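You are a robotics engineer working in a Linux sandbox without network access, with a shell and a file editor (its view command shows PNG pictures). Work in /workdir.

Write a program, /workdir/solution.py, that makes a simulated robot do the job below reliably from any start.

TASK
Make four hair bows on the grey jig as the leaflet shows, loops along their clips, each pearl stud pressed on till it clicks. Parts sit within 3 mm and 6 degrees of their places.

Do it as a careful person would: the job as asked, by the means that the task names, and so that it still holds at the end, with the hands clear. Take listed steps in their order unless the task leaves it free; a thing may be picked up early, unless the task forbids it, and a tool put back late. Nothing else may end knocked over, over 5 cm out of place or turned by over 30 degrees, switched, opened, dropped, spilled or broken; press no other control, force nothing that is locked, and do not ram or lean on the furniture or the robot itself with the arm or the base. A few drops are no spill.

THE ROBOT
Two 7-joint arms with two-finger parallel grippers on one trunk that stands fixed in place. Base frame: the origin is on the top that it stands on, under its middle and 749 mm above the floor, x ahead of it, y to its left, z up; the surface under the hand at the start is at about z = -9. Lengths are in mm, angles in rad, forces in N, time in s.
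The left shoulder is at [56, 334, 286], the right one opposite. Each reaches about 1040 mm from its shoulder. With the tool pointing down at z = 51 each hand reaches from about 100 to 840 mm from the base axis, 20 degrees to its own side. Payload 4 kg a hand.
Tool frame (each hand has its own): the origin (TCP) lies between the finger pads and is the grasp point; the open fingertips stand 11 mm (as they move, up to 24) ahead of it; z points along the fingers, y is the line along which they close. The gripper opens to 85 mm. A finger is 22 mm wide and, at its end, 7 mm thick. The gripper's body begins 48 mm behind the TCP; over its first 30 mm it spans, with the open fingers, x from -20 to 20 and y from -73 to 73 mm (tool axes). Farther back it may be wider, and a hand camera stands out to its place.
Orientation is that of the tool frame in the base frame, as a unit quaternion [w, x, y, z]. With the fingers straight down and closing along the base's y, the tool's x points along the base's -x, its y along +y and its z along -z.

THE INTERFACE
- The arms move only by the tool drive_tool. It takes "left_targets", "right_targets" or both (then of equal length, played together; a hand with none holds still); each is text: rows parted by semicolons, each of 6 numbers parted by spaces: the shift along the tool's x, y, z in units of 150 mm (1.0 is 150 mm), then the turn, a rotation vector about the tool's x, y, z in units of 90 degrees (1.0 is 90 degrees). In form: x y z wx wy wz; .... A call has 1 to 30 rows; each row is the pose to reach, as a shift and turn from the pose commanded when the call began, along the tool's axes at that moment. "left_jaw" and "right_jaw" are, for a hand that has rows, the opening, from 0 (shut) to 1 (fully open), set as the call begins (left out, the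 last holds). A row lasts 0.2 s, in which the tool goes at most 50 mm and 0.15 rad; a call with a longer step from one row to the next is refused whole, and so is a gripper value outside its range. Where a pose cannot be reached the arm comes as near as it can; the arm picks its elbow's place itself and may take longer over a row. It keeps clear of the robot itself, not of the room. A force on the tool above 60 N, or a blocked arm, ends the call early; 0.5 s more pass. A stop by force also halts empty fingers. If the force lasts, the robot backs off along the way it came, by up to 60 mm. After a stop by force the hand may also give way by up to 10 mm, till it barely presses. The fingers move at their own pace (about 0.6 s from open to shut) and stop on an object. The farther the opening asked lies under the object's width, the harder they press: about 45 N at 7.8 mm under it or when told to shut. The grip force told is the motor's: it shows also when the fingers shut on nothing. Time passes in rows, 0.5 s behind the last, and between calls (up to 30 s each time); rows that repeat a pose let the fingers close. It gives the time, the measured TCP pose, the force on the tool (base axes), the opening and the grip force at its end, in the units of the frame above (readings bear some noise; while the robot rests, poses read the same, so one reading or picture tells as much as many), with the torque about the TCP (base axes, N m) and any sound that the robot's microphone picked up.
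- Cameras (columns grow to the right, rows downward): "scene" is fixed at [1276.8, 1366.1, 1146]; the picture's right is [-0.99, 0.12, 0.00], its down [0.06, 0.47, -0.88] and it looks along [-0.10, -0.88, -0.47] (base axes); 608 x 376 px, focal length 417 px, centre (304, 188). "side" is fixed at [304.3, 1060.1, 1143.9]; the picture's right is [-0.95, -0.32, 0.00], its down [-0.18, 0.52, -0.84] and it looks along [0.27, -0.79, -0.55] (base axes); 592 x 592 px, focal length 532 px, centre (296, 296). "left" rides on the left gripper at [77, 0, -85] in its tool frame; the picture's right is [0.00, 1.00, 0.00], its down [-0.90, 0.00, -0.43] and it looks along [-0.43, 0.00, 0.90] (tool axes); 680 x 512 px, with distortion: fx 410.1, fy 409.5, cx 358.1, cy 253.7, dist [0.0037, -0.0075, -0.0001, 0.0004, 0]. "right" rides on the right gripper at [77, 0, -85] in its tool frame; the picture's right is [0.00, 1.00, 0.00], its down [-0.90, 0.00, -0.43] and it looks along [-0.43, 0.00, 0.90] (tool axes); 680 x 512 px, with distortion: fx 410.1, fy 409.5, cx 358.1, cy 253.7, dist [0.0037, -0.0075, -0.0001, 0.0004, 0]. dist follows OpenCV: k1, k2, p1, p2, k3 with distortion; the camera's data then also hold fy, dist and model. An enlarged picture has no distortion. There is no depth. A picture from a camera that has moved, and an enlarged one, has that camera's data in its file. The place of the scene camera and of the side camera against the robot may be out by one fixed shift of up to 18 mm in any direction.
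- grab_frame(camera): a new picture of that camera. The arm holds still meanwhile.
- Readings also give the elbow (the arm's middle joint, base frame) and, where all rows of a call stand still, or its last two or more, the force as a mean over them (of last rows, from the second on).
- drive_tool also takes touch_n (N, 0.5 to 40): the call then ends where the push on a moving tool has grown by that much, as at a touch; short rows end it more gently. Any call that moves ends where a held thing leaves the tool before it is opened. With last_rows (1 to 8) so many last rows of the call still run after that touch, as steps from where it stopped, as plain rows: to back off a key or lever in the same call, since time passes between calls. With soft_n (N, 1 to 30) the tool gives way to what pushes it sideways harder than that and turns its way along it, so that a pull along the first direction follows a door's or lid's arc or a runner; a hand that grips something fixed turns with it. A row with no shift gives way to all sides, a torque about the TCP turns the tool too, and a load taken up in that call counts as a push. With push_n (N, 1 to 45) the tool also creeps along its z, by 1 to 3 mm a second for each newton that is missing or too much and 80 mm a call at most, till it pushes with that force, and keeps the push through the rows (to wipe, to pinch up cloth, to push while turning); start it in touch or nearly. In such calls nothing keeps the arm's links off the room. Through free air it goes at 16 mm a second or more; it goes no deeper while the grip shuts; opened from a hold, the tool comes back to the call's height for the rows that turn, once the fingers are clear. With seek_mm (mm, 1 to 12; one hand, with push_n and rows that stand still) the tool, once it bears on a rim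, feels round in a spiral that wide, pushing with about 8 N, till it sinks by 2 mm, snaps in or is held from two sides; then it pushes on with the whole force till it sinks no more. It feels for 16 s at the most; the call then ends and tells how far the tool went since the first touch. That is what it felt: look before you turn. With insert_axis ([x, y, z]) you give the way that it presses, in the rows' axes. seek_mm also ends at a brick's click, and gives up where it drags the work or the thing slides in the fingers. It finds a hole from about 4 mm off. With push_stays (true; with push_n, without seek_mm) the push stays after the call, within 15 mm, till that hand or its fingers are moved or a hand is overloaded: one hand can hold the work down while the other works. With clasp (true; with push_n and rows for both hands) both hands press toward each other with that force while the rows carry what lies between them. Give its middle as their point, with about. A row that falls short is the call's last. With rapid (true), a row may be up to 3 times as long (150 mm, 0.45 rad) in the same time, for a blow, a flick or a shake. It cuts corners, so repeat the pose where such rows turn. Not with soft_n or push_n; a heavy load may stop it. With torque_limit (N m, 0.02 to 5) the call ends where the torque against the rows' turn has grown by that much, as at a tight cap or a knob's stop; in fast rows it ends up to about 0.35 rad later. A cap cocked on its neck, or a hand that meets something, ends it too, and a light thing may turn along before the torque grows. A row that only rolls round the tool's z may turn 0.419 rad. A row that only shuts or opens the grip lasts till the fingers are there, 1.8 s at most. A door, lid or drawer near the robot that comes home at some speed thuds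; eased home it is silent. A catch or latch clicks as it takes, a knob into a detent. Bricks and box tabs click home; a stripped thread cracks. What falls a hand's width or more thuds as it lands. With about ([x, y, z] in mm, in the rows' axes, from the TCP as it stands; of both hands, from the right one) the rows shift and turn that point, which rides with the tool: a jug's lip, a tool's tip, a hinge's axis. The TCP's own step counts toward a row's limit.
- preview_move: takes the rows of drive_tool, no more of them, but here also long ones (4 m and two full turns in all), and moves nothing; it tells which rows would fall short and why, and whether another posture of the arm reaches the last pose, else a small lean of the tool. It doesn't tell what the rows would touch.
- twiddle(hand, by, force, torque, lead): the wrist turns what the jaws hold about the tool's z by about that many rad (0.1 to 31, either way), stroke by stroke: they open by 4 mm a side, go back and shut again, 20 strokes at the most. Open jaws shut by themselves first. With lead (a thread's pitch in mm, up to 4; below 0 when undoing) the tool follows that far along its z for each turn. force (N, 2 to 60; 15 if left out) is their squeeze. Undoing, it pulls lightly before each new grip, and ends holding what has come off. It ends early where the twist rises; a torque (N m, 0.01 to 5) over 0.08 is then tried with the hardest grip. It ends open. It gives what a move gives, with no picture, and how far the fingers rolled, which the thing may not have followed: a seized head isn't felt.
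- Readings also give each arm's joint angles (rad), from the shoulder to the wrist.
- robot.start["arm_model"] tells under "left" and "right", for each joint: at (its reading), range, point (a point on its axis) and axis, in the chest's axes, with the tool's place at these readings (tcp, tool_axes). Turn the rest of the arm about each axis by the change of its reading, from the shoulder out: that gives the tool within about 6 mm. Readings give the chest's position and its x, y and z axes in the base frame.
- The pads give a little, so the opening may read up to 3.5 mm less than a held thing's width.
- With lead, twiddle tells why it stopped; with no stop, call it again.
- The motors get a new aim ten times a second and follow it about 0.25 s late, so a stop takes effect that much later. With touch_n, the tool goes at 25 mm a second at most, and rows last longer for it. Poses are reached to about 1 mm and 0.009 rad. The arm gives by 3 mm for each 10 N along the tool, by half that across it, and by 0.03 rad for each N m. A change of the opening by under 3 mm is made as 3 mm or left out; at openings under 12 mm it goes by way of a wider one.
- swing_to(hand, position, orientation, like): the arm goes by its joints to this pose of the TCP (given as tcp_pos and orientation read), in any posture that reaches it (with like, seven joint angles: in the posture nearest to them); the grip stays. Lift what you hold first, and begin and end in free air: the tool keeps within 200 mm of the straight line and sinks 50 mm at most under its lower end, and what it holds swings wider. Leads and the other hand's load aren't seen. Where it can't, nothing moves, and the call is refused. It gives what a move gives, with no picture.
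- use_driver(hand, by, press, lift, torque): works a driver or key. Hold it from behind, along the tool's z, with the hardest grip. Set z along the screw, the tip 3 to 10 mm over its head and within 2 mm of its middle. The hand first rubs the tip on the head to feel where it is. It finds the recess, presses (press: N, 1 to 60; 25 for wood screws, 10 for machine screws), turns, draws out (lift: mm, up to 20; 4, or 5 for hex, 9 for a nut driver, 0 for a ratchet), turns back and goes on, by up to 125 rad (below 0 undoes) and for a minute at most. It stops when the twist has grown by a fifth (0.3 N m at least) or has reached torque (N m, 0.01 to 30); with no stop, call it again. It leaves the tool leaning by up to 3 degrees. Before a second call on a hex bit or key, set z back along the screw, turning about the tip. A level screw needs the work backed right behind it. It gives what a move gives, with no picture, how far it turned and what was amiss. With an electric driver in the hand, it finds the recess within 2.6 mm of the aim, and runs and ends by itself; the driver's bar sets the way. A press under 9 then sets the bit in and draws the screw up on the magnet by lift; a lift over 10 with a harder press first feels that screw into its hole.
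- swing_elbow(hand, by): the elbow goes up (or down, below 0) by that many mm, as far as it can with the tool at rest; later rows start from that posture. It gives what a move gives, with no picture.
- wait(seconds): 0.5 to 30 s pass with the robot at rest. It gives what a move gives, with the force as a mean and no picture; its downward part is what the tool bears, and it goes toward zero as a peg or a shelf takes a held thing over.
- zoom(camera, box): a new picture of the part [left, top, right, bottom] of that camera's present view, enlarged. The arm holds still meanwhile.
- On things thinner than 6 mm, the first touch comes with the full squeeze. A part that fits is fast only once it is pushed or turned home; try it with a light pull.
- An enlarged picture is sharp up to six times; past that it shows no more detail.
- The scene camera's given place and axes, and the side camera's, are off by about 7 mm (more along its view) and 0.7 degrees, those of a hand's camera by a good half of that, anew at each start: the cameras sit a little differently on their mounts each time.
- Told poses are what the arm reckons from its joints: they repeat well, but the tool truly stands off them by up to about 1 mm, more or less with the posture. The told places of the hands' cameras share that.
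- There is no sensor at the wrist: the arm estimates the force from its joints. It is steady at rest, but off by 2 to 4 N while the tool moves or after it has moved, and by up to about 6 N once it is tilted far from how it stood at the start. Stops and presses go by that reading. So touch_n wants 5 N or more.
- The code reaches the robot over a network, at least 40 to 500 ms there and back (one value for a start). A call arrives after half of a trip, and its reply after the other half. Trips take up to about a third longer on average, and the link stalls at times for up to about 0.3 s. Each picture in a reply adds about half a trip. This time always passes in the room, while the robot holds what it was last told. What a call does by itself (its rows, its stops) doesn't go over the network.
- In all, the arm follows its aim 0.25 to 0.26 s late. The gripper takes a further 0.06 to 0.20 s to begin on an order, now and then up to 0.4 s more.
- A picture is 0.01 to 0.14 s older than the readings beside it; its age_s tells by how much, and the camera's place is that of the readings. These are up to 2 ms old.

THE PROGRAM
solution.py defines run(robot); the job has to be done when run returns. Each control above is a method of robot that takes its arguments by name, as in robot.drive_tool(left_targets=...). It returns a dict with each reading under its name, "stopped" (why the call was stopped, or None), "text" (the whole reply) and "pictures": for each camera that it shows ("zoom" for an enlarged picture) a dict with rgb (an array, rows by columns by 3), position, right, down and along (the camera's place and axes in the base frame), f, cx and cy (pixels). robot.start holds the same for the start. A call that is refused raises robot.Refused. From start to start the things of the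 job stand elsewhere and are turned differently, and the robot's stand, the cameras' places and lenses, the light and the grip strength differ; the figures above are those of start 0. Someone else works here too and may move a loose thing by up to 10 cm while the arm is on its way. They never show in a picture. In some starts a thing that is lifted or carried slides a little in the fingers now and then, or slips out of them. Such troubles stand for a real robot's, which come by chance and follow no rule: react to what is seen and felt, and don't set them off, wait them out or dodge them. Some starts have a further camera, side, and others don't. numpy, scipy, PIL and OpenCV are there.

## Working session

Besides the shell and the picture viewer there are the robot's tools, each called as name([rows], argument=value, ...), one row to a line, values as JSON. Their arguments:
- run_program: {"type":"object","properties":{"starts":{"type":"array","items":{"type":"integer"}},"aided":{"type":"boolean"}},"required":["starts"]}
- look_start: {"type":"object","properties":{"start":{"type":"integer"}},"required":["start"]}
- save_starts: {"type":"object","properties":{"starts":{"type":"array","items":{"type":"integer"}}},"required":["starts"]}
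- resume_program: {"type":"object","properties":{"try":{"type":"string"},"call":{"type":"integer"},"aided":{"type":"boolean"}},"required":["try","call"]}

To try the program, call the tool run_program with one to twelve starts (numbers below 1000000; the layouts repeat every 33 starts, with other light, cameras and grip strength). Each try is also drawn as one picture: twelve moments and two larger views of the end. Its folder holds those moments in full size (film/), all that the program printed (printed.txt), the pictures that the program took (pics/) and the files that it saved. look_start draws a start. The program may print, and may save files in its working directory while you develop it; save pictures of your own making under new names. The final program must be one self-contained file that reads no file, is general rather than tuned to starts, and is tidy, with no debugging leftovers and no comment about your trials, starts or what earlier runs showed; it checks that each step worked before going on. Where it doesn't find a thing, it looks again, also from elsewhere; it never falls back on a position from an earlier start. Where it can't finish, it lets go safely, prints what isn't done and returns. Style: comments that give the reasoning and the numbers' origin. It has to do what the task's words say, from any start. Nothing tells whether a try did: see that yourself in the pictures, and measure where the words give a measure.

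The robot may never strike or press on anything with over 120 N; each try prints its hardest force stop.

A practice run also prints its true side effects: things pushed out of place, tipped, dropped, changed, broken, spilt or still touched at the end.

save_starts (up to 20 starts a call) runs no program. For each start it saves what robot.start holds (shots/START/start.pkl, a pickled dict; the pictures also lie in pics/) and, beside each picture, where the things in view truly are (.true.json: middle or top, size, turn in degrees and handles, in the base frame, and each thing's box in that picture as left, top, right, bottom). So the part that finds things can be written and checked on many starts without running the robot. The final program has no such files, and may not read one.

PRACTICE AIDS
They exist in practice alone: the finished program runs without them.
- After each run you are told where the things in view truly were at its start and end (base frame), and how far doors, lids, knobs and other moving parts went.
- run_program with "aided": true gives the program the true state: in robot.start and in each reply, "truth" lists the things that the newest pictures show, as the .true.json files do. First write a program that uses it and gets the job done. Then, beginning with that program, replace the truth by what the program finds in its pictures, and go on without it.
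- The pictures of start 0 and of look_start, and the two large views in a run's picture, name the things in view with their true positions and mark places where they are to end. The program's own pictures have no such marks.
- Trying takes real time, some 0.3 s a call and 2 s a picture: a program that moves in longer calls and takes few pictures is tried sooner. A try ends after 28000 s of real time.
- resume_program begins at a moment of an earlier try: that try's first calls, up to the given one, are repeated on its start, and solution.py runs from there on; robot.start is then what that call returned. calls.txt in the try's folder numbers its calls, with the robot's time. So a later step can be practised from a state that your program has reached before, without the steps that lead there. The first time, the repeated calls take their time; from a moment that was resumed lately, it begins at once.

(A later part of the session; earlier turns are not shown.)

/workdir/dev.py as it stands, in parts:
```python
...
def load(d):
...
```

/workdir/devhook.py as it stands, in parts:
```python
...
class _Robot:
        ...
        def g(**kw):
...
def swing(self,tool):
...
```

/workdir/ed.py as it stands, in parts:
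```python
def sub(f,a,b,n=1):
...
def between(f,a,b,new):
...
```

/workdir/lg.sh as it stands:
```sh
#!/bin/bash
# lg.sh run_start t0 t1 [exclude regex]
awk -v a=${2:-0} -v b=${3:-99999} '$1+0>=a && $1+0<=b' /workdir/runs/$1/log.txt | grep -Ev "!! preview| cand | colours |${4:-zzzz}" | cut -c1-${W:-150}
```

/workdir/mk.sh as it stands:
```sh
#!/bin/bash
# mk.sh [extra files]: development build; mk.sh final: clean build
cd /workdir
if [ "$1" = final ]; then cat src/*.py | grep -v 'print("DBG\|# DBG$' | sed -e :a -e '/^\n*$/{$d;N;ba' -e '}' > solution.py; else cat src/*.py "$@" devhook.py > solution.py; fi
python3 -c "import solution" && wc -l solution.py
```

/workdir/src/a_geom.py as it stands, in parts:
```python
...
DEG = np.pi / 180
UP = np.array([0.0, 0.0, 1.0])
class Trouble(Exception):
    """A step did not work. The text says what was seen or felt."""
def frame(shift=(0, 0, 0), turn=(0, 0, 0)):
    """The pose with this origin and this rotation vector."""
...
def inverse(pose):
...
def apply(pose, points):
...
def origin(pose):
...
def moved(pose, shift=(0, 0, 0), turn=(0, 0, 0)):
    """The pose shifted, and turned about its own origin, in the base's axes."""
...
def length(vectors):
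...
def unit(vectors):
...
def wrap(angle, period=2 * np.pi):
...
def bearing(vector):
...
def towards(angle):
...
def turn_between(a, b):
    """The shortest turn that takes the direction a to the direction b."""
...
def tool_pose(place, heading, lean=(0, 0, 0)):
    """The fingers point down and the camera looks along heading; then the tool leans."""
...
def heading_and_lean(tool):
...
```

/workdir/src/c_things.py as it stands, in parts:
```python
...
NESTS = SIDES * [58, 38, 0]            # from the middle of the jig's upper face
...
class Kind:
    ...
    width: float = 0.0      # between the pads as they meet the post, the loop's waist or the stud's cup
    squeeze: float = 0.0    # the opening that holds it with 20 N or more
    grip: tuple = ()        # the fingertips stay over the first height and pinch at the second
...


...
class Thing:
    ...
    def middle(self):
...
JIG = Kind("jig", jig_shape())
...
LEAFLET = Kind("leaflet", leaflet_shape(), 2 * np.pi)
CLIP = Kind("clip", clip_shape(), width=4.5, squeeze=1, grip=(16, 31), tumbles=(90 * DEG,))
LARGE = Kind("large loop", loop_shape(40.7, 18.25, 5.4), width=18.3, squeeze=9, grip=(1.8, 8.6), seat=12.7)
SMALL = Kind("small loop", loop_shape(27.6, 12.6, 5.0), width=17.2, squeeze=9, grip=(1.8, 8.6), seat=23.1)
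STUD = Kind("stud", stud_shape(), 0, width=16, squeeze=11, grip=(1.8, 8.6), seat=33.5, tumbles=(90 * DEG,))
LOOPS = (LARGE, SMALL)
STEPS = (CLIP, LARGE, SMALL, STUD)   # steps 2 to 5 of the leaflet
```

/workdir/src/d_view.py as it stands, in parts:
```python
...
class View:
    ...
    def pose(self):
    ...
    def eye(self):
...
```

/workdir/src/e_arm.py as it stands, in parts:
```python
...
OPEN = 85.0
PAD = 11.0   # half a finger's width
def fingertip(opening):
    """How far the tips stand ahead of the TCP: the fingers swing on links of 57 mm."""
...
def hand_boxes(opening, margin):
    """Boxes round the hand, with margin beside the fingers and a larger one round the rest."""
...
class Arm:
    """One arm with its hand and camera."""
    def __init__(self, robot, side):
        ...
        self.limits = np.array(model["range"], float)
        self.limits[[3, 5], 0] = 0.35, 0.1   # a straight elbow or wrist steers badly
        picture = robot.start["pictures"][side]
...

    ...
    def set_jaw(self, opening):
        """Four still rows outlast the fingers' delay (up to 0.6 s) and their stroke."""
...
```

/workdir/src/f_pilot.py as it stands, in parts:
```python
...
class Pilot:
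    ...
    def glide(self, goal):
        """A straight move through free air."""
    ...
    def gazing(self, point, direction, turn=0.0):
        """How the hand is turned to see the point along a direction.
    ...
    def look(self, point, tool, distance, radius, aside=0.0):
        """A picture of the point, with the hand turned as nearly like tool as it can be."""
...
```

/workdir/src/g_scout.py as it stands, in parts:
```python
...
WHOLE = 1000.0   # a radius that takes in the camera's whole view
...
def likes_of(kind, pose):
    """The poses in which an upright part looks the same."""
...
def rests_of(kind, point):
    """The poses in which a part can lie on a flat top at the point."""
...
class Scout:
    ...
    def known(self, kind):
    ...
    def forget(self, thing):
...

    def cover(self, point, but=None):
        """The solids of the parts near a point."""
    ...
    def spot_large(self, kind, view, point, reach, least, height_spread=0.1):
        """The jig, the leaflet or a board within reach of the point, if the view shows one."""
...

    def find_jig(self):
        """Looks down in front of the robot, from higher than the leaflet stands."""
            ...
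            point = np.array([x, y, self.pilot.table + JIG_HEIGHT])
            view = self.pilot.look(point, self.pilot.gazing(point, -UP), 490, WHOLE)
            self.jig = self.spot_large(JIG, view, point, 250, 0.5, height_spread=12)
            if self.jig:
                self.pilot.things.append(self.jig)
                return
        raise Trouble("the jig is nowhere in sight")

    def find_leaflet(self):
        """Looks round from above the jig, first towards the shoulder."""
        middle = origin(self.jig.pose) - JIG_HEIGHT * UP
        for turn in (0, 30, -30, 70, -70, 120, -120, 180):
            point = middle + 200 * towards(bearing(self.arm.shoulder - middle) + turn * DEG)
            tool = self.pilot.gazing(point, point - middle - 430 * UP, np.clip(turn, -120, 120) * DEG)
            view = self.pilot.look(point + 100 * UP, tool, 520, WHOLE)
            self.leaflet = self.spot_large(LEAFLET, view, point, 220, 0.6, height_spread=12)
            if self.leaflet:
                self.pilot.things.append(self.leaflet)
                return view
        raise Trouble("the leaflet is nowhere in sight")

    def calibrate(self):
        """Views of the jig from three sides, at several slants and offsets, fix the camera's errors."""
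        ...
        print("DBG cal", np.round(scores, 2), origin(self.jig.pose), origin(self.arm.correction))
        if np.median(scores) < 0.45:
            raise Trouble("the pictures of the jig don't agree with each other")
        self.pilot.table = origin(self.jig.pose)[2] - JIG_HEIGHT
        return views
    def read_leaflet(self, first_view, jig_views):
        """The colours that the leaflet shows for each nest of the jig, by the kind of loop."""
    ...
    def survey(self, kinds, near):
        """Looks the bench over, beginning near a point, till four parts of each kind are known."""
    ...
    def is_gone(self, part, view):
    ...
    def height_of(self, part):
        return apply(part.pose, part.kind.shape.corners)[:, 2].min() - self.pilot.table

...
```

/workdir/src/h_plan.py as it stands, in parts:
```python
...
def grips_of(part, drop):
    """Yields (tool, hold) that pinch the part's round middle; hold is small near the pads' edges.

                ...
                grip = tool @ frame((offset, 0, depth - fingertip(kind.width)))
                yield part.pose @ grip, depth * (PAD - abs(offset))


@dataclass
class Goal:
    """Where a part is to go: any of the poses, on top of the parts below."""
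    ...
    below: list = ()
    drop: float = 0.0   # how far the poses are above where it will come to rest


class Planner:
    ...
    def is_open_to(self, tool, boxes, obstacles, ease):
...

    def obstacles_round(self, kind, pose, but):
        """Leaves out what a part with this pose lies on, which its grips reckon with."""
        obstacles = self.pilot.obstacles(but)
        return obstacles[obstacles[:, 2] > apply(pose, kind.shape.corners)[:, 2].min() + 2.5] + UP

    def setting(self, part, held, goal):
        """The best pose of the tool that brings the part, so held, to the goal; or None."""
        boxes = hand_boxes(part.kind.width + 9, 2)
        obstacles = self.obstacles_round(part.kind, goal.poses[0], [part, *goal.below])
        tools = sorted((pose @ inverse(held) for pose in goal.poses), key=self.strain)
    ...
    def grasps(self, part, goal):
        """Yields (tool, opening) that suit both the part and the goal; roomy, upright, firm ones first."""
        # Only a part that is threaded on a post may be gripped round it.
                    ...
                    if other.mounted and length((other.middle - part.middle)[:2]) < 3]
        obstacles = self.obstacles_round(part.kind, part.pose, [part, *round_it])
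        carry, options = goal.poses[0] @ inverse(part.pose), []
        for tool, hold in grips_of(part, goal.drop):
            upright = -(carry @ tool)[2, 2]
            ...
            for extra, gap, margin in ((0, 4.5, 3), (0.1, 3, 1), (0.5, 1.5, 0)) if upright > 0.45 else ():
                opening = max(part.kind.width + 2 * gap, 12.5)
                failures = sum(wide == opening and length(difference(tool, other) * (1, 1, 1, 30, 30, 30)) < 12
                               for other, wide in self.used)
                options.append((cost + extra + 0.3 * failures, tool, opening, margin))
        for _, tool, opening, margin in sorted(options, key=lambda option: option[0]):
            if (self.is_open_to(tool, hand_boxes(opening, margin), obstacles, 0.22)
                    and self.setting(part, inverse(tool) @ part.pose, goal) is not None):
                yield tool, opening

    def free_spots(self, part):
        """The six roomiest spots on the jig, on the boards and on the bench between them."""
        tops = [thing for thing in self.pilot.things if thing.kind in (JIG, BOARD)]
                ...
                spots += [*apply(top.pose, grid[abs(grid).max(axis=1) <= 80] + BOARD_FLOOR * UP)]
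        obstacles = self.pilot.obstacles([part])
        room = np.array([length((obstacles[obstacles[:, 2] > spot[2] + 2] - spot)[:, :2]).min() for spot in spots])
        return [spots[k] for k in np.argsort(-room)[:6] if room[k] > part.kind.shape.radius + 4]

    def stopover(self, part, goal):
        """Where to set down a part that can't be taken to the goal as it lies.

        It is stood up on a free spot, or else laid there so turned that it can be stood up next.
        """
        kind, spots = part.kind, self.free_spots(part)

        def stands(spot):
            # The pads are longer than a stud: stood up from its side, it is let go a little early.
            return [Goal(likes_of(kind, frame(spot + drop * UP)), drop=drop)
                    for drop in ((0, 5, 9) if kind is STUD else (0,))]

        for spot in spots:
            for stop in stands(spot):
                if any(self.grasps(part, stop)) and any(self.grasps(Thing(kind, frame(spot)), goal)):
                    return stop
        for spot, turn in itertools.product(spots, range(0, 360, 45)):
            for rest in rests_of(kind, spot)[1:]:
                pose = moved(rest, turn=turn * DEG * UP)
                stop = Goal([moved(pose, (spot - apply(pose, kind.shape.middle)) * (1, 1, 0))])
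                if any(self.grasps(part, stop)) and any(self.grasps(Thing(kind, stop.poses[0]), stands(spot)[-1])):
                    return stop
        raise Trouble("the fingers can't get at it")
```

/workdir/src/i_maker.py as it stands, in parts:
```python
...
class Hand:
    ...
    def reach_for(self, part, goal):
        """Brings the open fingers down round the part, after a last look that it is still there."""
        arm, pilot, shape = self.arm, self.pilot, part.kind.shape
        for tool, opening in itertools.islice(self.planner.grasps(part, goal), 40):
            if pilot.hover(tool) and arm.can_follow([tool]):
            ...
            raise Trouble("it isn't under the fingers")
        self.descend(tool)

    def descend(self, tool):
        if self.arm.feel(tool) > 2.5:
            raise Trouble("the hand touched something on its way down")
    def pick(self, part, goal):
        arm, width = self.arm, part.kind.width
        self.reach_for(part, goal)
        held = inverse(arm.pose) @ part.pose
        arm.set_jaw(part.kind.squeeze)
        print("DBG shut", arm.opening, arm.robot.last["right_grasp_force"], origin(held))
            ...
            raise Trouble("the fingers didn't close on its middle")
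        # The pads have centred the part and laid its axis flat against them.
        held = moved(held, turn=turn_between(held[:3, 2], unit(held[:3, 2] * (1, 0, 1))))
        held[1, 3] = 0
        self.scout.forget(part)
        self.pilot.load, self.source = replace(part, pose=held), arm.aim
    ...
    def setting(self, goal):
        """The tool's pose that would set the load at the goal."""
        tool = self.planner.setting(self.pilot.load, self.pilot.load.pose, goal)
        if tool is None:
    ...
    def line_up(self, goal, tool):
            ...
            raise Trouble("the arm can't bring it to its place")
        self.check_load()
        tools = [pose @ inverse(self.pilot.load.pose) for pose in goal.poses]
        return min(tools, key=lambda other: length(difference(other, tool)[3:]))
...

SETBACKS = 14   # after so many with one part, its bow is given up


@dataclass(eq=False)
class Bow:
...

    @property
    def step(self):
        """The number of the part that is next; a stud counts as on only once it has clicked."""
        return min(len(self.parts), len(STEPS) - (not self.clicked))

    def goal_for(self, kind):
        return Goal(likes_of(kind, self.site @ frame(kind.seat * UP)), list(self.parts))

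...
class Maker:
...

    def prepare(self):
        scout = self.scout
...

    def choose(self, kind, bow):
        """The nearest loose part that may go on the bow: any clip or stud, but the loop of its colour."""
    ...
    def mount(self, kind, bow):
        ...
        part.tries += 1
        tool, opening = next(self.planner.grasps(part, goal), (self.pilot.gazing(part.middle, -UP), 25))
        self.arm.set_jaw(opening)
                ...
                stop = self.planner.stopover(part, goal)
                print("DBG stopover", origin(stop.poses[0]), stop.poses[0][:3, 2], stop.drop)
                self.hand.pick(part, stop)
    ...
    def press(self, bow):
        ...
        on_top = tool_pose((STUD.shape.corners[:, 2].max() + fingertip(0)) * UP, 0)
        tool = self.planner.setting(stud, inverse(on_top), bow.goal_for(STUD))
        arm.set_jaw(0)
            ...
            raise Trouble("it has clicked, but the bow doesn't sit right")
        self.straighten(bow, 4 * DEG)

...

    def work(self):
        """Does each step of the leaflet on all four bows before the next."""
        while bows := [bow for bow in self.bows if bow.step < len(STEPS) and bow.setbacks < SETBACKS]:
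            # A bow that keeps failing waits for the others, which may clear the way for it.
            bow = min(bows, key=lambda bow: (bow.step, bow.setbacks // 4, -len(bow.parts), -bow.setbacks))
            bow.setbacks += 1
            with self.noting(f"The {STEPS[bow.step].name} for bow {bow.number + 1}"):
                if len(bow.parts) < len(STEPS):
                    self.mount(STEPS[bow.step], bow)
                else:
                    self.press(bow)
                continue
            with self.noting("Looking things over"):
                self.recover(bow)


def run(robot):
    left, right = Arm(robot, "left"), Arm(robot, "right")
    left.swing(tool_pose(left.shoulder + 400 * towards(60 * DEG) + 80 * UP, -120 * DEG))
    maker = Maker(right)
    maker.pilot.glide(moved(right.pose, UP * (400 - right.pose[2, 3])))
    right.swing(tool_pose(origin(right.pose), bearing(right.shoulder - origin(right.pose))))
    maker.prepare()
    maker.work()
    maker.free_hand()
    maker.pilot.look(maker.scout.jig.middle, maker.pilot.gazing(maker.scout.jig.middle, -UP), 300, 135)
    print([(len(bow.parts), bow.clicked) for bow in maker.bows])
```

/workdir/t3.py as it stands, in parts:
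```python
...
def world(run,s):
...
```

```bash
cd /workdir && cat > t8.py <<'E'
import json,glob,numpy as np
for s in range(20):
    T={}
    for f in glob.glob(f'shots/{s}/pics/*.true.json'):
        j=json.load(open(f))
        for t in (j if isinstance(j,list) else j.get('things',[])):
            c=t.get('centre') or t.get('middle')
            if c: T[t['name']]=(np.array(c),t.get('yaw',t.get('turn',0)))
    o=[]
    for n,(c,y) in T.items():
        if any(k in n for k in('loop','clip','stud')) and 'board' not in n:
            d=np.hypot(c[0]-60,c[1]+330);b=np.degrees(np.arctan2(c[1]+330,c[0]-60))
            o.append((round(d),n[:14],round(abs((y-b+90)%180-90)),round(np.hypot(c[0]-60,c[1]-330))))
    o.sort();print(s,len(o),o[0][0],o[:-4:-1])
E
python3 t8.py; python3 show.py 015_start3 500 2 257 259
```

```text
0 4 533 [(694, 'bow clip', 56, 944), (627, 'pearl stud', 86, 219), (597, 'large ribbon l', 38, 798)]
1 4 593 [(753, 'bow clip', 58, 916), (704, 'small ribbon l', 85, 280), (624, 'pearl stud', 9, 189)]
2 4 603 [(688, 'bow clip', 36, 848), (677, 'small ribbon l', 62, 231), (606, 'large ribbon l', 57, 775)]
3 4 457 [(774, 'bow clip', 67, 958), (695, 'small ribbon l', 87, 341), (621, 'large ribbon l', 44, 840)]
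4 4 500 [(777, 'bow clip', 53, 908), (582, 'large ribbon l', 45, 808), (544, 'small ribbon l', 11, 268)]
5 4 566 [(792, 'bow clip', 70, 927), (643, 'large ribbon l', 70, 775), (623, 'pearl stud', 3, 274)]
6 4 510 [(719, 'bow clip', 47, 907), (625, 'small ribbon l', 69, 243), (543, 'large ribbon l', 59, 755)]
7 3 583 [(761, 'bow clip', 33, 941), (590, 'small ribbon l', 76, 339), (583, 'large ribbon l', 54, 805)]
8 4 536 [(684, 'bow clip', 26, 906), (585, 'large ribbon l', 52, 805), (567, 'pearl stud', 20, 285)]
9 4 609 [(797, 'bow clip', 57, 906), (689, 'pearl stud', 53, 367), (635, 'large ribbon l', 53, 779)]
10 4 494 [(747, 'bow clip', 54, 922), (570, 'pearl stud', 83, 279), (546, 'large ribbon l', 38, 777)]
11 4 431 [(670, 'bow clip', 24, 821), (603, 'small ribbon l', 73, 284), (574, 'large ribbon l', 53, 752)]
12 4 407 [(694, 'bow clip', 51, 970), (575, 'small ribbon l', 46, 279), (534, 'large ribbon l', 64, 849)]
13 4 561 [(736, 'bow clip', 63, 951), (618, 'small ribbon l', 41, 239), (579, 'large ribbon l', 62, 810)]
14 4 571 [(742, 'bow clip', 47, 962), (623, 'small ribbon l', 62, 202), (579, 'large ribbon l', 48, 784)]
15 4 616 [(757, 'bow clip', 81, 853), (677, 'pearl stud', 5, 403), (620, 'large ribbon l', 40, 786)]
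16 4 569 [(832, 'bow clip', 34, 969), (651, 'large ribbon l', 43, 823), (572, 'small ribbon l', 75, 340)]
17 4 546 [(750, 'bow clip', 36, 918), (567, 'large ribbon l', 54, 755), (549, 'small ribbon l', 67, 275)]
18 4 550 [(812, 'bow clip', 67, 975), (628, 'large ribbon l', 56, 817), (618, 'pearl stud', 62, 331)]
19 4 500 [(655, 'bow clip', 66, 793), (624, 'pearl stud', 4, 194), (598, 'small ribbon l', 61, 270)]
```

View /workdir/tmp/m.png

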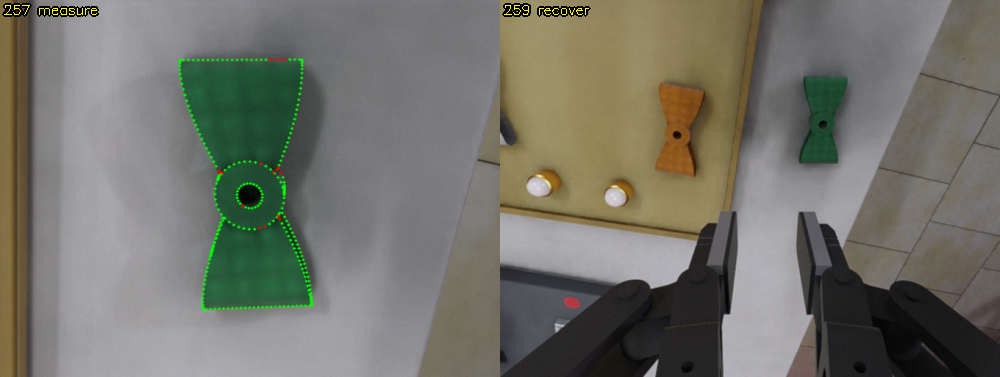

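```bash
cd /workdir && sed -i "s/T\[t\['name'\]\]=/T[t['name']+str(c)]=/; s/n\[:14\]/n[:5]/" t8.py && sed -i "s/o.sort();print.*/o.sort();print(s,len(o),o[0][0],[x for x in o if x[1] in('large','small') and x[0]>680],[x[0] for x in o if x[1]=='bow c'][-1:],[x[0] for x in o if x[1]=='pearl'][-1:])/" t8.py && python3 t8.py
```

```text
0 15 425 [] [720] [686]
1 15 445 [(694, 'large', 64, 802), (704, 'small', 85, 280)] [753] [624]
2 15 453 [(685, 'small', 15, 351), (708, 'large', 65, 792)] [775] [603]
3 15 440 [(695, 'small', 87, 341), (729, 'large', 73, 849)] [774] [698]
4 15 389 [] [777] [627]
5 13 461 [(699, 'large', 77, 796), (754, 'large', 77, 820)] [792] [623]
6 15 474 [] [719] [734]
7 11 423 [(683, 'large', 63, 818)] [761] []
8 15 436 [(683, 'large', 61, 815)] [812] [602]
9 15 452 [(683, 'large', 62, 783), (733, 'large', 62, 790)] [797] [689]
10 15 381 [(681, 'large', 60, 806)] [747] [656]
11 15 431 [] [760] [608]
12 15 406 [] [694] [575]
13 15 417 [(685, 'large', 70, 839)] [736] [561]
14 15 440 [] [742] [660]
15 14 454 [(704, 'large', 51, 772)] [757] [677]
16 15 459 [(693, 'large', 52, 820), (739, 'large', 53, 821)] [832] [651]
17 15 441 [(693, 'small', 84, 256)] [750] [624]
18 15 437 [(730, 'large', 65, 839)] [812] [697]
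19 15 407 [] [655] [624]
```

```bash
cd /workdir && cat src/b_shape.py | sed -n 18,102p; grep -h " shut " runs/015_start2/log.txt | cut -c1-60 | sed -n '1p;5,6p;10,11p;15p'; cat ed.py
```

```text
def lathe(*profile, count=40):
    """The corners of a round solid, from (radius, height) pairs."""
    return np.concatenate([ring(radius, z, count) for radius, z in profile])


def faces_of(solid):
    """The planes (n, d) round a convex solid: n . x + d is below zero inside."""
    return np.unique(ConvexHull(solid).equations.round(5), axis=0)


def surface_of(solid, spacing):
    """Points all over a convex solid, about spacing apart."""
    points = [solid]
    for a, b, c in solid[ConvexHull(solid).simplices]:
        u, v = np.meshgrid(*(np.linspace(0, 1, int(2 * length(end - a) / spacing) + 2) for end in (b, c)))
        points.append((a + u[..., None] * (b - a) + v[..., None] * (c - a))[u + v <= 1])
    points = np.concatenate(points)
    return points[np.unique(np.floor(points / [spacing, spacing, 1.0]), axis=0, return_index=True)[1]]


def hidden(points, eye, solids, skin=0.0):
    """Which points have one of the convex solids, less its skin, between them and the eye."""
    result = np.zeros(len(points), bool)
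    for faces in solids:
        start = points @ faces[:, :3].T + faces[:, 3] + skin
        rate = faces[:, :3] @ eye + faces[:, 3] + skin - start
        crossing = -start / np.where(rate == 0, 1e-9, rate)
        enters = np.where(rate < 0, crossing, 0).max(axis=1, initial=0)
        leaves = np.where(rate >= 0, crossing, 1).min(axis=1, initial=1)
        result |= enters < leaves
    return result


class Shape:
    """Convex solids and outlines drawn on them, with points spaced along all their edges.

    An outline shows from the side where it runs anticlockwise. vague tells for each
    solid and outline how far its edges may seem to lie from where they are.
    """

    def __init__(self, solids, outlines=(), spacing=1.0, vague=0.0):
        self.recipe = solids, outlines, spacing, vague
        self.corners = np.concatenate(solids)
        self.middle = (self.corners.min(axis=0) + self.corners.max(axis=0)) / 2
        self.radius = length(self.corners - self.middle).max()
        self.surface = np.concatenate([surface_of(solid, 2 * spacing) for solid in solids])
        self.solids = [faces_of(solid) for solid in solids]
        lines = []
        for piece, solid in enumerate(solids):
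            hull = ConvexHull(solid)
            for face, k in itertools.product(range(len(hull.simplices)), range(3)):
                other = hull.neighbors[face, k]
                normals = hull.equations[[face, other], :3]
                if face < other and normals[0] @ normals[1] < 0.9999:
                    ends = solid[np.delete(hull.simplices[face], k)]
                    # Facets that meet at under 25 degrees stand for a round surface.
                    lines.append((*ends, normals, normals[0] @ normals[1] < 0.9, piece))
        for piece, outline in enumerate(outlines, len(solids)):
            normal = unit(np.cross(outline[1] - outline[0], outline[2] - outline[1]))
            for a, b in zip(outline, np.roll(outline, 1, axis=0)):
                lines.append((a, b, np.array([normal, normal]), True, piece))
        samples = []
        for a, b, *rest in lines:
            count = max(1, round(length(b - a) / spacing))
            step = (b - a) / count
            samples += [(a + (k + 0.5) * step, step, *rest) for k in range(count)]
        self.points, self.steps, self.normals, self.sharp, self.piece = map(np.array, zip(*samples))
        self.vague = np.broadcast_to(vague, len(solids) + len(outlines))[self.piece]

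    def narrowed(self, share):
        """The same shape, squashed to a share of its size along y."""
        solids, outlines, *rest = self.recipe
        return Shape(*([piece * (1, share, 1) for piece in pieces] for pieces in (solids, outlines)), *rest)

    def seen_from(self, eye):
        """The numbers of the points that show as an edge from eye (in the shape's axes)."""
        facing = np.einsum("nij,nj->ni", self.normals, eye - self.points) > 0
        shown = np.flatnonzero((facing[:, 0] != facing[:, 1]) | (self.sharp & facing[:, 0]))
        return shown[~hidden(self.points[shown], eye, self.solids, skin=0.1)]

    def solids_at(self, pose):
        back = inverse(pose)
        return [faces @ back for faces in self.solids]


 178.6 #71 shut 4.5 64.0 [-0.11  0.26 39.79]
 330.6 #103 shut 14.8 41.4 [-0.38  0.51 26.08]
 370.4 #112 shut 14.8 41.4 [-1.8   0.08 27.32]
 576.4 #154 shut 14.8 41.8 [ 0.16  0.04 26.19]
 622.7 #163 shut 14.8 41.6 [-0.56  0.06 26.29]
 831.7 #205 shut 15.5 35.0 [-0.06 -0.24 25.79]
def sub(f,a,b,n=1):
    f='/workdir/src/'+f+'.py' if '.' not in f else f
    s=open(f).read();assert s.count(a)>=1,(f,a);assert n==0 or s.count(a)==n,(f,a,s.count(a));open(f,'w').write(s.replace(a,b))
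def between(f,a,b,new):
    f='/workdir/src/'+f+'.py' if '.' not in f else f
    s=open(f).read();i=s.index(a);j=s.index(b,i) if b else len(s);open(f,'w').write(s[:i]+new+s[j:])
```

```bash
cd /workdir && cp -r src old/src_015 && cat > e1.py <<'E'
from ed import *
sub('c_things','squeeze: float = 0.0    # the opening that holds it with 20 N or more','squeeze: float = 0.0    # how much narrower the opening has to be to hold it with 20 N or more')
sub('c_things','width=4.5, squeeze=1,','width=4.5, squeeze=3.5,')
sub('c_things','width=18.3, squeeze=9,','width=18.3, squeeze=9.3,')
sub('c_things','width=17.2, squeeze=9,','width=17.2, squeeze=8.2,')
sub('c_things','width=16, squeeze=11,','width=16, squeeze=5,')
sub('c_things','''    @property
    def solids(self):''','''    @property
    def foot(self):
        """The point under its middle, as low as its lowest corner."""
        return np.r_[self.middle[:2], apply(self.pose, self.kind.shape.corners)[:, 2].min()]

    @property
    def solids(self):''')
sub('g_scout','return apply(part.pose, part.kind.shape.corners)[:, 2].min() - self.pilot.table','return part.foot[2] - self.pilot.table')
sub('e_arm','self.limits[[3, 5], 0] = 0.35, 0.1','self.limits[[3, 5], 0] = 0.25, 0.1')
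sub('h_plan','"""Yields (tool, hold) that pinch','"""Yields (tool, width, hold) that pinch')
sub('h_plan','''                yield part.pose @ grip, depth * (PAD - abs(offset))

''','''                yield part.pose @ grip, kind.width, depth * (PAD - abs(offset))


def rough_grips_of(part, shoulder):
    """Yields grips that take the part anywhere, lengthwise or across, the hand leaning out for reach.

    The part shifts as the pads close on it, so they only serve to bring it to a better spot.
    """
    shape, outward = part.kind.shape, towards(bearing(part.middle - shoulder) - 90 * DEG)
    for along, heading, lean in itertools.product((0, 0.7, -0.7), range(0, 360, 90), range(0, 28, 3)):
        tool = tool_pose(part.middle + along * shape.radius * part.pose[:3, 0],
                         bearing(part.pose[:, 0]) + heading * DEG, lean * DEG * outward)
        points = apply(inverse(tool) @ part.pose, shape.surface)
        _, y, z = points[abs(points[:, 0]) < PAD].T
        width, tool = np.ptp(y), tool @ frame((0, (y.min() + y.max()) / 2, 0))
        pinch = max(z[y < y.min() + 3].min(), z[y > y.max() - 3].min())
        room = tool[2, 3] - part.foot[2] - 1.5 - abs(tool[2, :2]) @ (PAD, width / 2 + 10.5)
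        for tips in np.arange(room / -tool[2, 2], pinch + 2, -2.25)[:3] if width < OPEN - 9 else ():
            yield tool @ frame((0, 0, tips - fingertip(width - 3))), width, (tips - pinch) * PAD * (1 - abs(along))

''')
sub('h_plan','''    drop: float = 0.0   # how far the poses are above where it will come to rest
''','''    drop: float = 0.0     # how far the poses are above where it will come to rest
    rough: bool = False   # whether it only has to get about there
''')
sub('h_plan','''    def obstacles_round(self, kind, pose, but):
        """Leaves out what a part with this pose lies on, which its grips reckon with."""
        obstacles = self.pilot.obstacles(but)
        return obstacles[obstacles[:, 2] > apply(pose, kind.shape.corners)[:, 2].min() + 2.5] + UP

    def setting(self, part, held, goal):
        """The best pose of the tool that brings the part, so held, to the goal; or None."""
        boxes = hand_boxes(part.kind.width + 9, 2)
        obstacles = self.obstacles_round(part.kind, goal.poses[0], [part, *goal.below])''','''    def obstacles_round(self, part, but):
        """Leaves out what the part lies on, which its grips reckon with."""
        obstacles = self.pilot.obstacles(but)
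        return obstacles[obstacles[:, 2] > part.foot[2] + 2.5] + UP

    def setting(self, part, held, width, goal):
        """The best pose of the tool that brings the part, so held, to the goal; or None."""
        boxes = hand_boxes(max(width, part.kind.width) + 9, 2)
        obstacles = self.obstacles_round(Thing(part.kind, goal.poses[0]), [part, *goal.below])''')
sub('h_plan','"""Yields (tool, opening) that suit both the part and the goal; roomy, upright, firm ones first."""','"""Yields (tool, width, opening) that suit both part and goal; roomy, upright, firm ones first."""')
sub('h_plan','self.obstacles_round(part.kind, part.pose, [part, *round_it])','self.obstacles_round(part, [part, *round_it])')
sub('h_plan','        for tool, hold in grips_of(part, goal.drop):','        for tool, width, hold in rough_grips_of(part, self.arm.shoulder) if goal.rough else grips_of(part, goal.drop):')
sub('h_plan','opening = max(part.kind.width + 2 * gap, 12.5)','opening = max(width + 2 * gap, 12.5)')
sub('h_plan','failures, tool, opening, margin))','failures, tool, width, opening, margin))')
sub('h_plan','for _, tool, opening, margin in sorted','for _, tool, width, opening, margin in sorted')
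sub('h_plan','''inverse(tool) @ part.pose, goal) is not None):
                yield tool, opening''','''inverse(tool) @ part.pose, width, goal) is not None):
                yield tool, width, opening''')
sub('h_plan','''        obstacles = self.pilot.obstacles([part])
        room''','''        obstacles = self.pilot.obstacles([part])
        spots = [spot for spot in spots if length((spot - self.arm.shoulder)[:2]) < 0.93 * self.arm.links[:2].sum()]
        room''')
sub('h_plan','"""The six roomiest spots on the jig, on the boards and on the bench between them."""','"""The six roomiest spots in easy reach: on the jig, on the boards and on the bench between them."""')
between('h_plan','    def stopover',None,'''    def stopover(self, part, goal):
        """Where to set down a part that can't be taken to the goal as it lies.

        It is stood up on a free spot, or else laid there so turned that it can be stood up next.
        If it is hemmed in or too far out for that, a rough grip brings it there.
        """
        kind = part.kind
        spots = [spot for spot in self.free_spots(part) if any(self.grasps(Thing(kind, frame(spot)), goal))]

        def stands(spot):
            # The pads are longer than a stud: stood up from its side, it is let go a little early.
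            return [Goal(likes_of(kind, frame(spot + drop * UP)), drop=drop)
                    for drop in ((0, 5, 9) if kind is STUD else (0,))]

        for spot in spots:
            for stop in stands(spot):
                if any(self.grasps(part, stop)):
                    return stop
        for rough, spot, turn in itertools.product((False, True), spots, (0, 45, -45, 90, -90, 135, -135, 180)):
            laid = Thing(kind, moved(part.pose, turn=turn * DEG * UP))
            laid.pose = moved(laid.pose, spot - laid.foot)
            stop = Goal([laid.pose], rough=rough)
            if any(self.grasps(part, stop)) and (rough or any(self.grasps(laid, stands(spot)[-1]))):
                return stop
        raise Trouble("the fingers can't get at it")


''')
sub('i_maker','''        """Brings the open fingers down round the part, after a last look that it is still there."""''','''        """Brings the open fingers down round the part, after a last look at it. Gives its width there."""''')
sub('i_maker','for tool, opening in itertools.islice','for tool, width, opening in itertools.islice')
sub('i_maker','''        self.descend(tool)

''','''        self.descend(tool)
        return width

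''')
sub('i_maker','''        arm, width = self.arm, part.kind.width
        self.reach_for(part, goal)
''','''        arm, width = self.arm, self.reach_for(part, goal)
''')
sub('i_maker','arm.set_jaw(part.kind.squeeze)','arm.set_jaw(width - part.kind.squeeze)')
sub('i_maker','''        # The pads have centred the part and laid its axis flat against them.
        held = moved(held, turn=turn_between(held[:3, 2], unit(held[:3, 2] * (1, 0, 1))))
        held[1, 3] = 0
''','''        if not goal.rough:   # the pads have centred the part and laid its axis flat against them
            held = moved(held, turn=turn_between(held[:3, 2], unit(held[:3, 2] * (1, 0, 1))))
            held[1, 3] = 0
''')
sub('i_maker','self.planner.setting(self.pilot.load, self.pilot.load.pose, goal)','self.planner.setting(self.pilot.load, self.pilot.load.pose, self.arm.opening, goal)')
sub('i_maker','''        self.check_load()
        tools''','''        if not goal.rough:
            self.check_load()
        tools''')
sub('i_maker','tool, opening = next(self.planner.grasps(part, goal), (self.pilot.gazing(part.middle, -UP), 25))','tool, _, opening = next(self.planner.grasps(part, goal), (self.pilot.gazing(part.middle, -UP), 0, 25))')
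sub('i_maker','self.planner.setting(stud, inverse(on_top), bow.goal_for(STUD))','self.planner.setting(stud, inverse(on_top), 0, bow.goal_for(STUD))')
sub('i_maker','stop.poses[0][:3, 2], stop.drop)','stop.poses[0][:3, 2], stop.drop, stop.rough)')
E
python3 e1.py && ./mk.sh && cat > t7.py <<'E'
from t3 import *
m=world('015',5)
for c in m.scout.known(CLIP): m.scout.forget(c)
def plan(p):
    t0=time.time();goal=m.bows[3].goal_for(p.kind);g=next(m.planner.grasps(p,goal),None);s=''
    if not g:
        try: goal=m.planner.stopover(p,goal)
        except Trouble as e: print(p.kind.name,p.middle.round(),e,round(time.time()-t0,1));return
        s=('stop',origin(goal.poses[0]).round(),goal.drop,goal.rough);g=next(m.planner.grasps(p,goal),None)
    h,l=heading_and_lean(g[0]);print(p.kind.name,p.middle.round(),round(length((p.middle-m.arm.shoulder)[:2])),round(wrap(h-bearing(p.pose[:,0]))/DEG),round(length(l)/DEG),np.round(g[1:],1),origin(inverse(g[0])@p.pose).round(1),*s,round(time.time()-t0,1))
if __name__=='__main__':
    for p in m.scout.known(LARGE): plan(p)
    for p in m.scout.known(LARGE): m.scout.forget(p)
    z=m.pilot.table+8
    for x in (760,780,800,820):
        plan(Thing(LARGE,frame((x,-160,z),103*DEG*UP)))
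    plan(Thing(SMALL,frame((800,-160,z),103*DEG*UP)))
    plan(Thing(CLIP,moved(rests_of(CLIP,np.array((800,-160,z)))[1],turn=13*DEG*UP)))
    plan(Thing(STUD,moved(rests_of(STUD,np.array((800,-160,z)))[1],turn=13*DEG*UP)))
    J=m.scout.jig.pose
    plan(Thing(SMALL,J@frame((0,93,-16))));plan(Thing(LARGE,J@frame((0,98.5,-16))))
E
python3 t7.py | cut -c1-170
```

```text
1803 solution.py
large loop [ 723. -110.    6.] 698 0 0 [18.3 27.3] [ 0.  0. 26.] 0.0
large loop [771. -78.   6.] 754 0 9 [19. 28.] [-0.2  0.8 28.8] stop [214. 190.   1.] 0.0 True 0.5
large loop [ 595. -443.   -2.] 547 0 0 [18.3 27.3] [-0.  0. 26.] 0.0
large loop [ 675. -142.    6.] 643 0 0 [18.3 27.3] [ 0. -0. 26.] 0.0
large loop [ 760. -160.    6.] 720 -180 3 [18.1 27.1] [-0.  -0.3 26.5] stop [ 691. -185.    1.] 0.0 True 1.1
large loop [ 780. -160.    6.] 740 -180 9 [19. 28.] [-0.  -0.8 28.5] stop [ 691. -185.    1.] 0.0 True 1.1
large loop [ 800. -160.    6.] 759 0 12 [19.3 28.3] [-0.   1.1 29.5] stop [ 691. -185.    1.] 0.0 True 1.1
large loop [ 820. -160.    6.] 779 0 15 [19.6 28.6] [-0.   1.3 30.6] stop [ 691. -185.    1.] 0.0 True 1.1
small loop [ 800. -160.    6.] 759 90 12 [55.1 64.1] [-1.1 -0.  23.9] stop [ 691. -185.    1.] 0.0 True 1.2
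clip [ 805. -180.    8.] 759 180 6 [11.5 20.5] [22.6 -6.8 22.6] stop [ 686. -165.    8.] 0.0 True 5.6
stud [ 802. -168.    9.] 759 -180 12 [16.3 25.3] [ 0.  -8.1 20. ] stop [ 689. -178.    9.] 0.0 True 5.1
small loop [413.  81.  -2.] 541 -90 0 [55.1 61.1] [ 0.   0.  21.8] stop [ 691. -185.    1.] 0.0 True 6.5
large loop [409.  85.  -2.] the fingers can't get at it 21.1
```

```bash
cd /workdir && cat > e2.py <<'E'
from ed import *
sub('h_plan',"[:3] if width < OPEN - 9 else ():","[:3]:")
sub('h_plan',"            if (self.is_open_to(tool, hand_boxes(opening, margin), obstacles, 0.22)","            if (opening <= OPEN and self.is_open_to(tool, hand_boxes(opening, margin), obstacles, 0.22)")
sub('h_plan',"        return [spots[k] for k in np.argsort(-room)[:6] if room[k] > part.kind.shape.radius + 4]","""        room = np.minimum(room - part.kind.shape.radius, 20)
        return [spots[k] for k in np.argsort(length(spots - part.middle) / 50 - room)[:6] if room[k] > 4]""")
sub('h_plan','"""The six roomiest spots in easy reach:','"""Six roomy spots nearby and in easy reach:')
sub('i_maker',"self.straighten(bow, 4 * DEG)","self.straighten(bow, 3.5 * DEG)")
sub('g_scout','''    def find_jig(self):''','''    def find_jig(self, turn):''')
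sub('g_scout','''            view = self.pilot.look(point, self.pilot.gazing(point, -UP), 490, WHOLE)
            self.jig = self.spot_large(JIG, view, point, 250, 0.5, height_spread=12)
            if self.jig:
                self.pilot.things.append(self.jig)
                return''','''            view = self.pilot.look(point, self.pilot.gazing(point, -UP, turn * DEG), 490, WHOLE)
            if jig := self.spot_large(JIG, view, point, 250, 0.5, height_spread=12):
                self.jig = self.renew(self.jig, jig)
                return''')
sub('g_scout','''    def find_leaflet(self):''','''    def find_leaflet(self, first_turn):''')
sub('g_scout','''        for turn in (0, 30, -30, 70, -70, 120, -120, 180):''','''        for turn in first_turn + np.array([0, 30, -30, 70, -70, 120, -120, 180]):''')
sub('g_scout','''            self.leaflet = self.spot_large(LEAFLET, view, point, 220, 0.6, height_spread=12)
            if self.leaflet:
                self.pilot.things.append(self.leaflet)
                return view''','''            if leaflet := self.spot_large(LEAFLET, view, point, 220, 0.6, height_spread=12):
                self.leaflet = self.renew(self.leaflet, leaflet)
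                return view''')
sub('g_scout','''    def cover(self, point''','''    def renew(self, old, new):
        self.forget(old)
        self.pilot.things.append(new)
        return new

    def cover(self, point''')
sub('g_scout','    def calibrate(self):','    def calibrate(self, first_turn):')
sub('g_scout','bearing(self.arm.shoulder - middle) + turn * DEG)\n            views','bearing(self.arm.shoulder - middle) + (first_turn + turn) * DEG)\n            views')
sub('g_scout','''        if np.median(scores) < 0.45:
''','''        if np.median(scores) < 0.45:
            self.arm.correction = np.eye(4)
''')
between('i_maker','    def prepare(self):','    def choose','''    def prepare(self, turn):
        """Finds the jig, the leaflet and the parts. Another turn (in degrees) gives other views."""
        arm, scout = self.arm, self.scout
        self.pilot.glide(moved(arm.pose, UP * max(0, 400 - arm.pose[2, 3])))   # higher than the leaflet stands
        with self.noting("Squaring the arm"):
            arm.swing(tool_pose(origin(arm.pose), bearing(arm.shoulder - origin(arm.pose))))
        scout.find_jig(turn)
        self.colours = scout.read_leaflet(scout.find_leaflet(turn), scout.calibrate(turn))
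        print("DBG leaflet", {k.name: np.array(c).tolist() for k, c in self.colours.items()})
        level = frame(origin(scout.jig.pose), bearing(scout.jig.pose[:, 0]) * UP)
        self.bows = [Bow(number, level @ frame(nest), []) for number, nest in enumerate(NESTS)]
        scout.survey(STEPS, scout.jig.middle)

''')
sub('i_maker','''SETBACKS = 14   # after so many with one part, its bow is given up
''','''SETBACKS = 14   # after so many with one part, its bow is given up
ROUNDS = 100    # sixteen parts and four presses take twenty if all goes well
''')
between('i_maker','    def work(self):',None,'''    def work(self):
        """Does each step of the leaflet on all four bows before the next."""
        for _ in range(ROUNDS):
            bows = [bow for bow in self.bows if bow.step < len(STEPS) and bow.setbacks < SETBACKS]
            if not bows:
                return
            # A bow that keeps failing waits for the others, which may clear the way for it.
            bow = min(bows, key=lambda bow: (bow.step, bow.setbacks // 4, -len(bow.parts), -bow.setbacks))
            bow.setbacks += 1
            with self.noting(f"The {STEPS[bow.step].name} for bow {bow.number + 1}"):
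                if len(bow.parts) < len(STEPS):
                    self.mount(STEPS[bow.step], bow)
                else:
                    self.press(bow)
                continue
            with self.noting("Looking things over"):
                self.recover(bow)

    def finish(self):
        """Takes the hand well clear, looks at all the bows from there, and tells what isn't done."""
        undone = [f"bow {bow.number + 1} from its {STEPS[bow.step].name} on"
                  for bow in self.bows if bow.step < len(STEPS)] if self.bows else ["all four bows"]
        with self.noting("Taking the hand away"):
            self.free_hand()
            if self.bows:
                middle = self.scout.jig.middle
                view = self.pilot.look(middle, self.pilot.gazing(middle, -UP), 360, 135)
                undone += [f"bow {bow.number + 1}, which has left its place" for bow in self.bows
                           if bow.step == len(STEPS) and self.scout.is_gone(bow.parts[-1], view)]
        print(f"Not done: {'; '.join(undone)}." if undone else "All four bows are made.")


def run(robot):
    maker, idle = Maker(Arm(robot, "right")), Arm(robot, "left")
    with maker.noting("Parking the left arm"):   # the right one reaches all things, and needs the room
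        idle.swing(tool_pose(idle.shoulder + 400 * towards(60 * DEG) + 80 * UP, -120 * DEG))
    for turn in (0, 20, -20):
        with maker.noting("Looking round"):
            maker.prepare(turn)
            break
    maker.work()
    maker.finish()
''')
E
python3 e2.py && ./mk.sh && python3 t7.py | cut -c1-150 | sed -n '2p;8,13p'; W=150 ./lg.sh 015_start33 300 400 "conf|measure|flat" | head -50
```

```text
1828 solution.py
large loop [771. -78.   6.] 754 0 9 [19. 28.] [-0.2  0.8 28.8] stop [214. 190.   1.] 0.0 True 0.4
large loop [ 820. -160.    6.] 779 0 15 [19.6 28.6] [-0.   1.3 30.6] stop [ 713. -219.    1.] 0.0 True 0.9
small loop [ 800. -160.    6.] 759 90 12 [55.1 64.1] [-1.1 -0.  23.9] stop [ 701. -130.    1.] 0.0 True 1.2
clip [ 805. -180.    8.] 759 180 6 [11.5 20.5] [22.6 -6.8 22.6] stop [ 708. -198.    8.] 0.0 True 6.0
stud [ 802. -168.    9.] 759 -180 12 [16.3 25.3] [ 0.  -8.1 20. ] stop [ 711. -211.    9.] 0.0 True 5.3
small loop [413.  81.  -2.] 541 -90 0 [55.1 61.1] [ 0.   0.  21.8] stop [214. 190.   1.] 0.0 True 6.4
large loop [409.  85.  -2.] 542 -90 0 [81.3 84.3] [ 0.   0.  14.2] stop [ 668. -152.    1.] 0.0 True 5.3
 301.5 #113 down [0. 0.] [ 0.3   0.48 17.77] [-2.5  1.7  1.2] 18.0
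 305.9 #115 post [-0.04 -0.   -0.  ] 0.87
 305.9 #115 site 0 [-0.66  0.78 -0.  ] 0.86
 307.4 #116 load [-0.   -0.    1.75  0.   -0.   -0.21] 0.44 18.0 T[0.5 0.1 3.6] yaw -0.2 tilt 12
 312.1 #116 down [0. 0.] [ 0.46 -0.2  15.82] [-2.3  2.2  0. ] 18.0
 317.4 #116 down [1.5 0. ] [ 0.27  0.23 15.72] [-2.5  1.8  1.9] 18.0
 322.1 #116 down [-1.5  0. ] [-0.16  0.46 26.32] [-1.6  1.6  1.5] 18.0
 326.5 #118 post [ 0.06 -0.18  0.  ] 0.84
 326.5 #118 site 0 [ 0.25 -0.13  0.  ] 0.85
 328.0 #119 load [ 0.01 -0.01 -0.47  0.   -0.04  0.38] 0.45 18.0 T[0.8 0.6 2.8] yaw -0.6 tilt 11
 332.7 #119 down [0. 0.] [ 0.74  0.21 15.79] [-3.   1.2  0.7] 18.0
 338.0 #119 down [0.75 1.3 ] [-0.1   0.18 16.19] [-2.4  2.2  1.2] 18.0
 345.7 #119 down [-0.75 -1.3 ] [ 0.77 -0.15 15.79] [ 0.9  2.9 -0.2] 18.0
 350.4 #119 down [-0.75  1.3 ] [-0.2  -0.15 24.59] [-1.6  1.3  0.7] 18.0
 355.9 #119 down [ 0.75 -1.3 ] [-0.42  0.27 15.79] [-2.9  2.   0.6] 18.0
 356.8 #119 The large loop for bow 1: it doesn't go down in its place
 380.0 #123 ==== large loop 0
 389.4 #124 swing [ 0.01  1.03 -0.53  0.94  0.47  1.27  2.22] [ 0.22  0.97  0.02  0.94 -0.02  1.23  2.47] 
 392.6 #125 grasp [ 644.16 -212.6    25.36] -27 [-0. -0.] 27.3 [ 0.  0. 26.]
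 396.8 #126 above [ 0.14  0.09 -0.  ] 0.81
```

```bash
cd /workdir && W=140 ./lg.sh 015_start33 270 301 "conf|flat" | tail -9; python3 show.py 015_start33 450 2 113 129; cat runs/015_start*/log.txt runs/014_start*/log.txt | grep " load " | sed -E 's/.*\] ([0-9.]+) ([0-9.]+) T.*tilt ([0-9]+)/\1 \2 \3/' | awk 'NF==3{k=($2<6?"clip":$2<15.2?"loop":$2<16?"stud":"wide")" tilt"($3>2?$3:"<3"); n[k]++; if(!(k in m)||$1<m[k])m[k]=$1; s[k]+=$1} END{for(k in n) print k,n[k],m[k],s[k]/n[k]}' | sort
```

```text
 275.8 #109 measure large loop [ 645.21 -213.08    0.56] [9.19 0.43 0.75] T[ 0.2 -0.1  0.7] yaw -0.1 tilt 0
 277.8 #109 grasp [ 644.95 -212.88   25.37] 153 [0. 0.] 27.3 [ 0. -0. 26.]
 282.1 #110 above [-0.25  0.22  0.01] 0.87
 285.6 #110 shut 14.5 28.8 [ 0.61 -0.15 25.93]
 292.2 #111 swing [ 1.18  0.56  0.62  2.   -0.48  0.74 -1.02] [ 0.74  0.48  0.01  1.96 -0.01  0.71 -1.48] 
 293.4 #112 post [-0.03 -0.02  0.  ] 0.77
 293.4 #112 site 0 [ 0.34 -0.79  0.  ] 0.82
 294.9 #113 load [ 0.    0.09 -1.37  0.    0.03  0.21] 0.48 14.5 T[ 1.6  0.8 -0.8] yaw 0.1 tilt 0
clip tilt90 3 0.43 0.47
clip tilt<3 45 0.7 0.812889
loop tilt10 1 0.47 0.47
loop tilt<3 44 0.47 0.644773
stud tilt<3 51 0.48 0.701176
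wide tilt10 1 0.46 0.46
wide tilt11 1 0.45 0.45
wide tilt12 1 0.44 0.44
wide tilt<3 10 0.33 0.602
```

View /workdir/tmp/m.png

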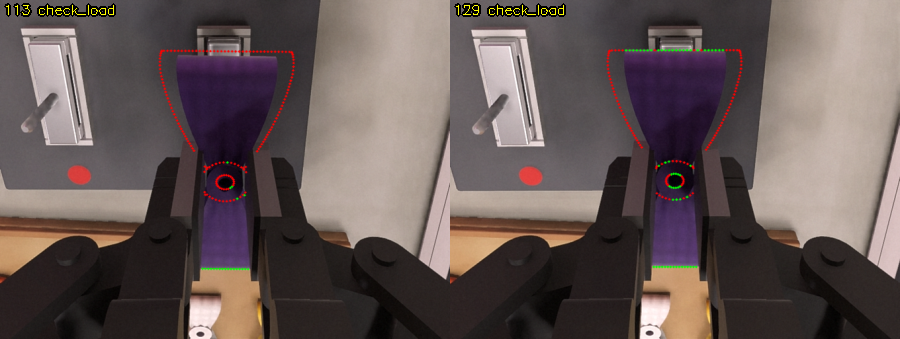

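```bash
cd /workdir && cat dev.py | head -30; sed -n '/^def fit/,/^def calibrate/p' src/d_view.py
```

```text
import glob,pickle,sys,time
for _f in sorted(glob.glob('/workdir/src/*.py')): exec(compile(open(_f).read(),_f,'exec'))
from mont import montage
np.set_printoptions(precision=2,suppress=True,linewidth=170)
def draw(v,shape,pose,im=None,r=8):
    im=v.rgb[...,::-1].copy() if im is None else im
    for _,e in matches(shape,pose,[v],.5):
        for p,o,c,w in zip(v.project(e.points),e.offset,e.clarity,e.width):
            cv2.circle(im,tuple(np.round(p*8).astype(int).tolist()),r,(0,255,0) if c>.4 and abs(o)<.7*w else (0,0,255),-1,cv2.LINE_AA,3)
    return im
def load(d):
    tr,L=pickle.load(open(f'{d}/log.pkl','rb'));F=sorted(glob.glob(f'{d}/pics/*zoom.png'),key=lambda f:int(f.split('/')[-1].split('_')[0]))
    assert len(F)==len(L),(len(F),len(L))
    for l,f in zip(L,F): l['file']=f
    return tr,L
def view_of(l): return View(dict(l['pic'],rgb=cv2.imread(l['file'])[...,::-1].copy()),l['corr'],l['cover'])
def fit(shape, guess, views, spread, width, axes=None):
    """The pose near guess at which the shape's edges lie on those of the pictures.

    spread tells how far the guess may be off in its three shifts and turns (in the given
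    axes, or the base's). Edges are sought within width at first, and then ever closer.
    """
    pose = guess
    for near in np.geomspace(width, 0.25, 10):
        equations = [(edges.rates(origin(pose)), edges.offset, edges.weight / 2)
                     for _, edges in matches(shape, pose, views, near)]
        change = least_squares(equations, difference(guess, pose), spread, axes)
        pose = moved(pose, change[:3], change[3:])
    return pose


def agreement(shape, pose, views, piece=None):
    """The share of the shape's visible edges that the pictures bear out.

    A telling piece, such as the clip's post, can be made to count as much as the whole.
    """
    found, total = np.zeros(2), np.zeros(2)
    for _, edges in matches(shape, pose, views, 0.5):
        spans = np.array([edges.span, edges.span * (piece is None or shape.piece[edges.index] == piece)])
        found += spans @ (edges.clarity * np.exp(-(edges.offset / edges.width) ** 2))
        total += spans.sum(axis=1)
    return np.sqrt(np.prod(found / np.maximum(total, 8.0)))   # less edge than this, in mm, proves little


def best_fit(shape, guesses, views, spread, width, axes=None, piece=None):
    """Fits from several guesses, as an edge may be taken for its neighbour. Gives (agreement, pose)."""
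    poses = [fit(shape, guess, views, spread, width, axes) for guess in guesses]
    return max(((agreement(shape, pose, views, piece), pose) for pose in poses),
               key=lambda entry: entry[0], default=(0.0, None))


def triangulate(shape, poses, views, rises):
    """Seeks a part round the poses in the first view. The other view tells which rise it has."""
    guesses = []
    for _, pose in itertools.islice(views[0].search(shape, poses, 12, 1), 3):
        ray = apply(pose, shape.middle) - views[0].eye
        guesses += [moved(pose, ray * rise / ray[2]) for rise in rises]
    guesses.sort(key=lambda guess: -agreement(shape, guess, views, piece=0))
    return best_fit(shape, poses[:1] + guesses[:3], views, (4, 4, 4, 0.05, 0.05, 0.1), 1.5, piece=0)


def locate(part, views, rises):
    """(agreement, pose) of a part that lies about as thought, or else tipped by up to 50 degrees."""
    shape = part.kind.shape
    score, pose = triangulate(shape, [part.pose], views, rises)
    if score < 0.6:
        tips = [(a, b, 0) for a, b in itertools.product(range(-48, 49, 8), repeat=2) if np.hypot(a, b) <= 50]
        tipped = triangulate(shape, [moved(part.pose, turn=np.radians(tip)) for tip in tips], views, rises)
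        if tipped[0] > score + 0.1:   # among so many poses, one always fits a little better
            return tipped
    return score, pose


def calibrate(jig, views, correction):
```

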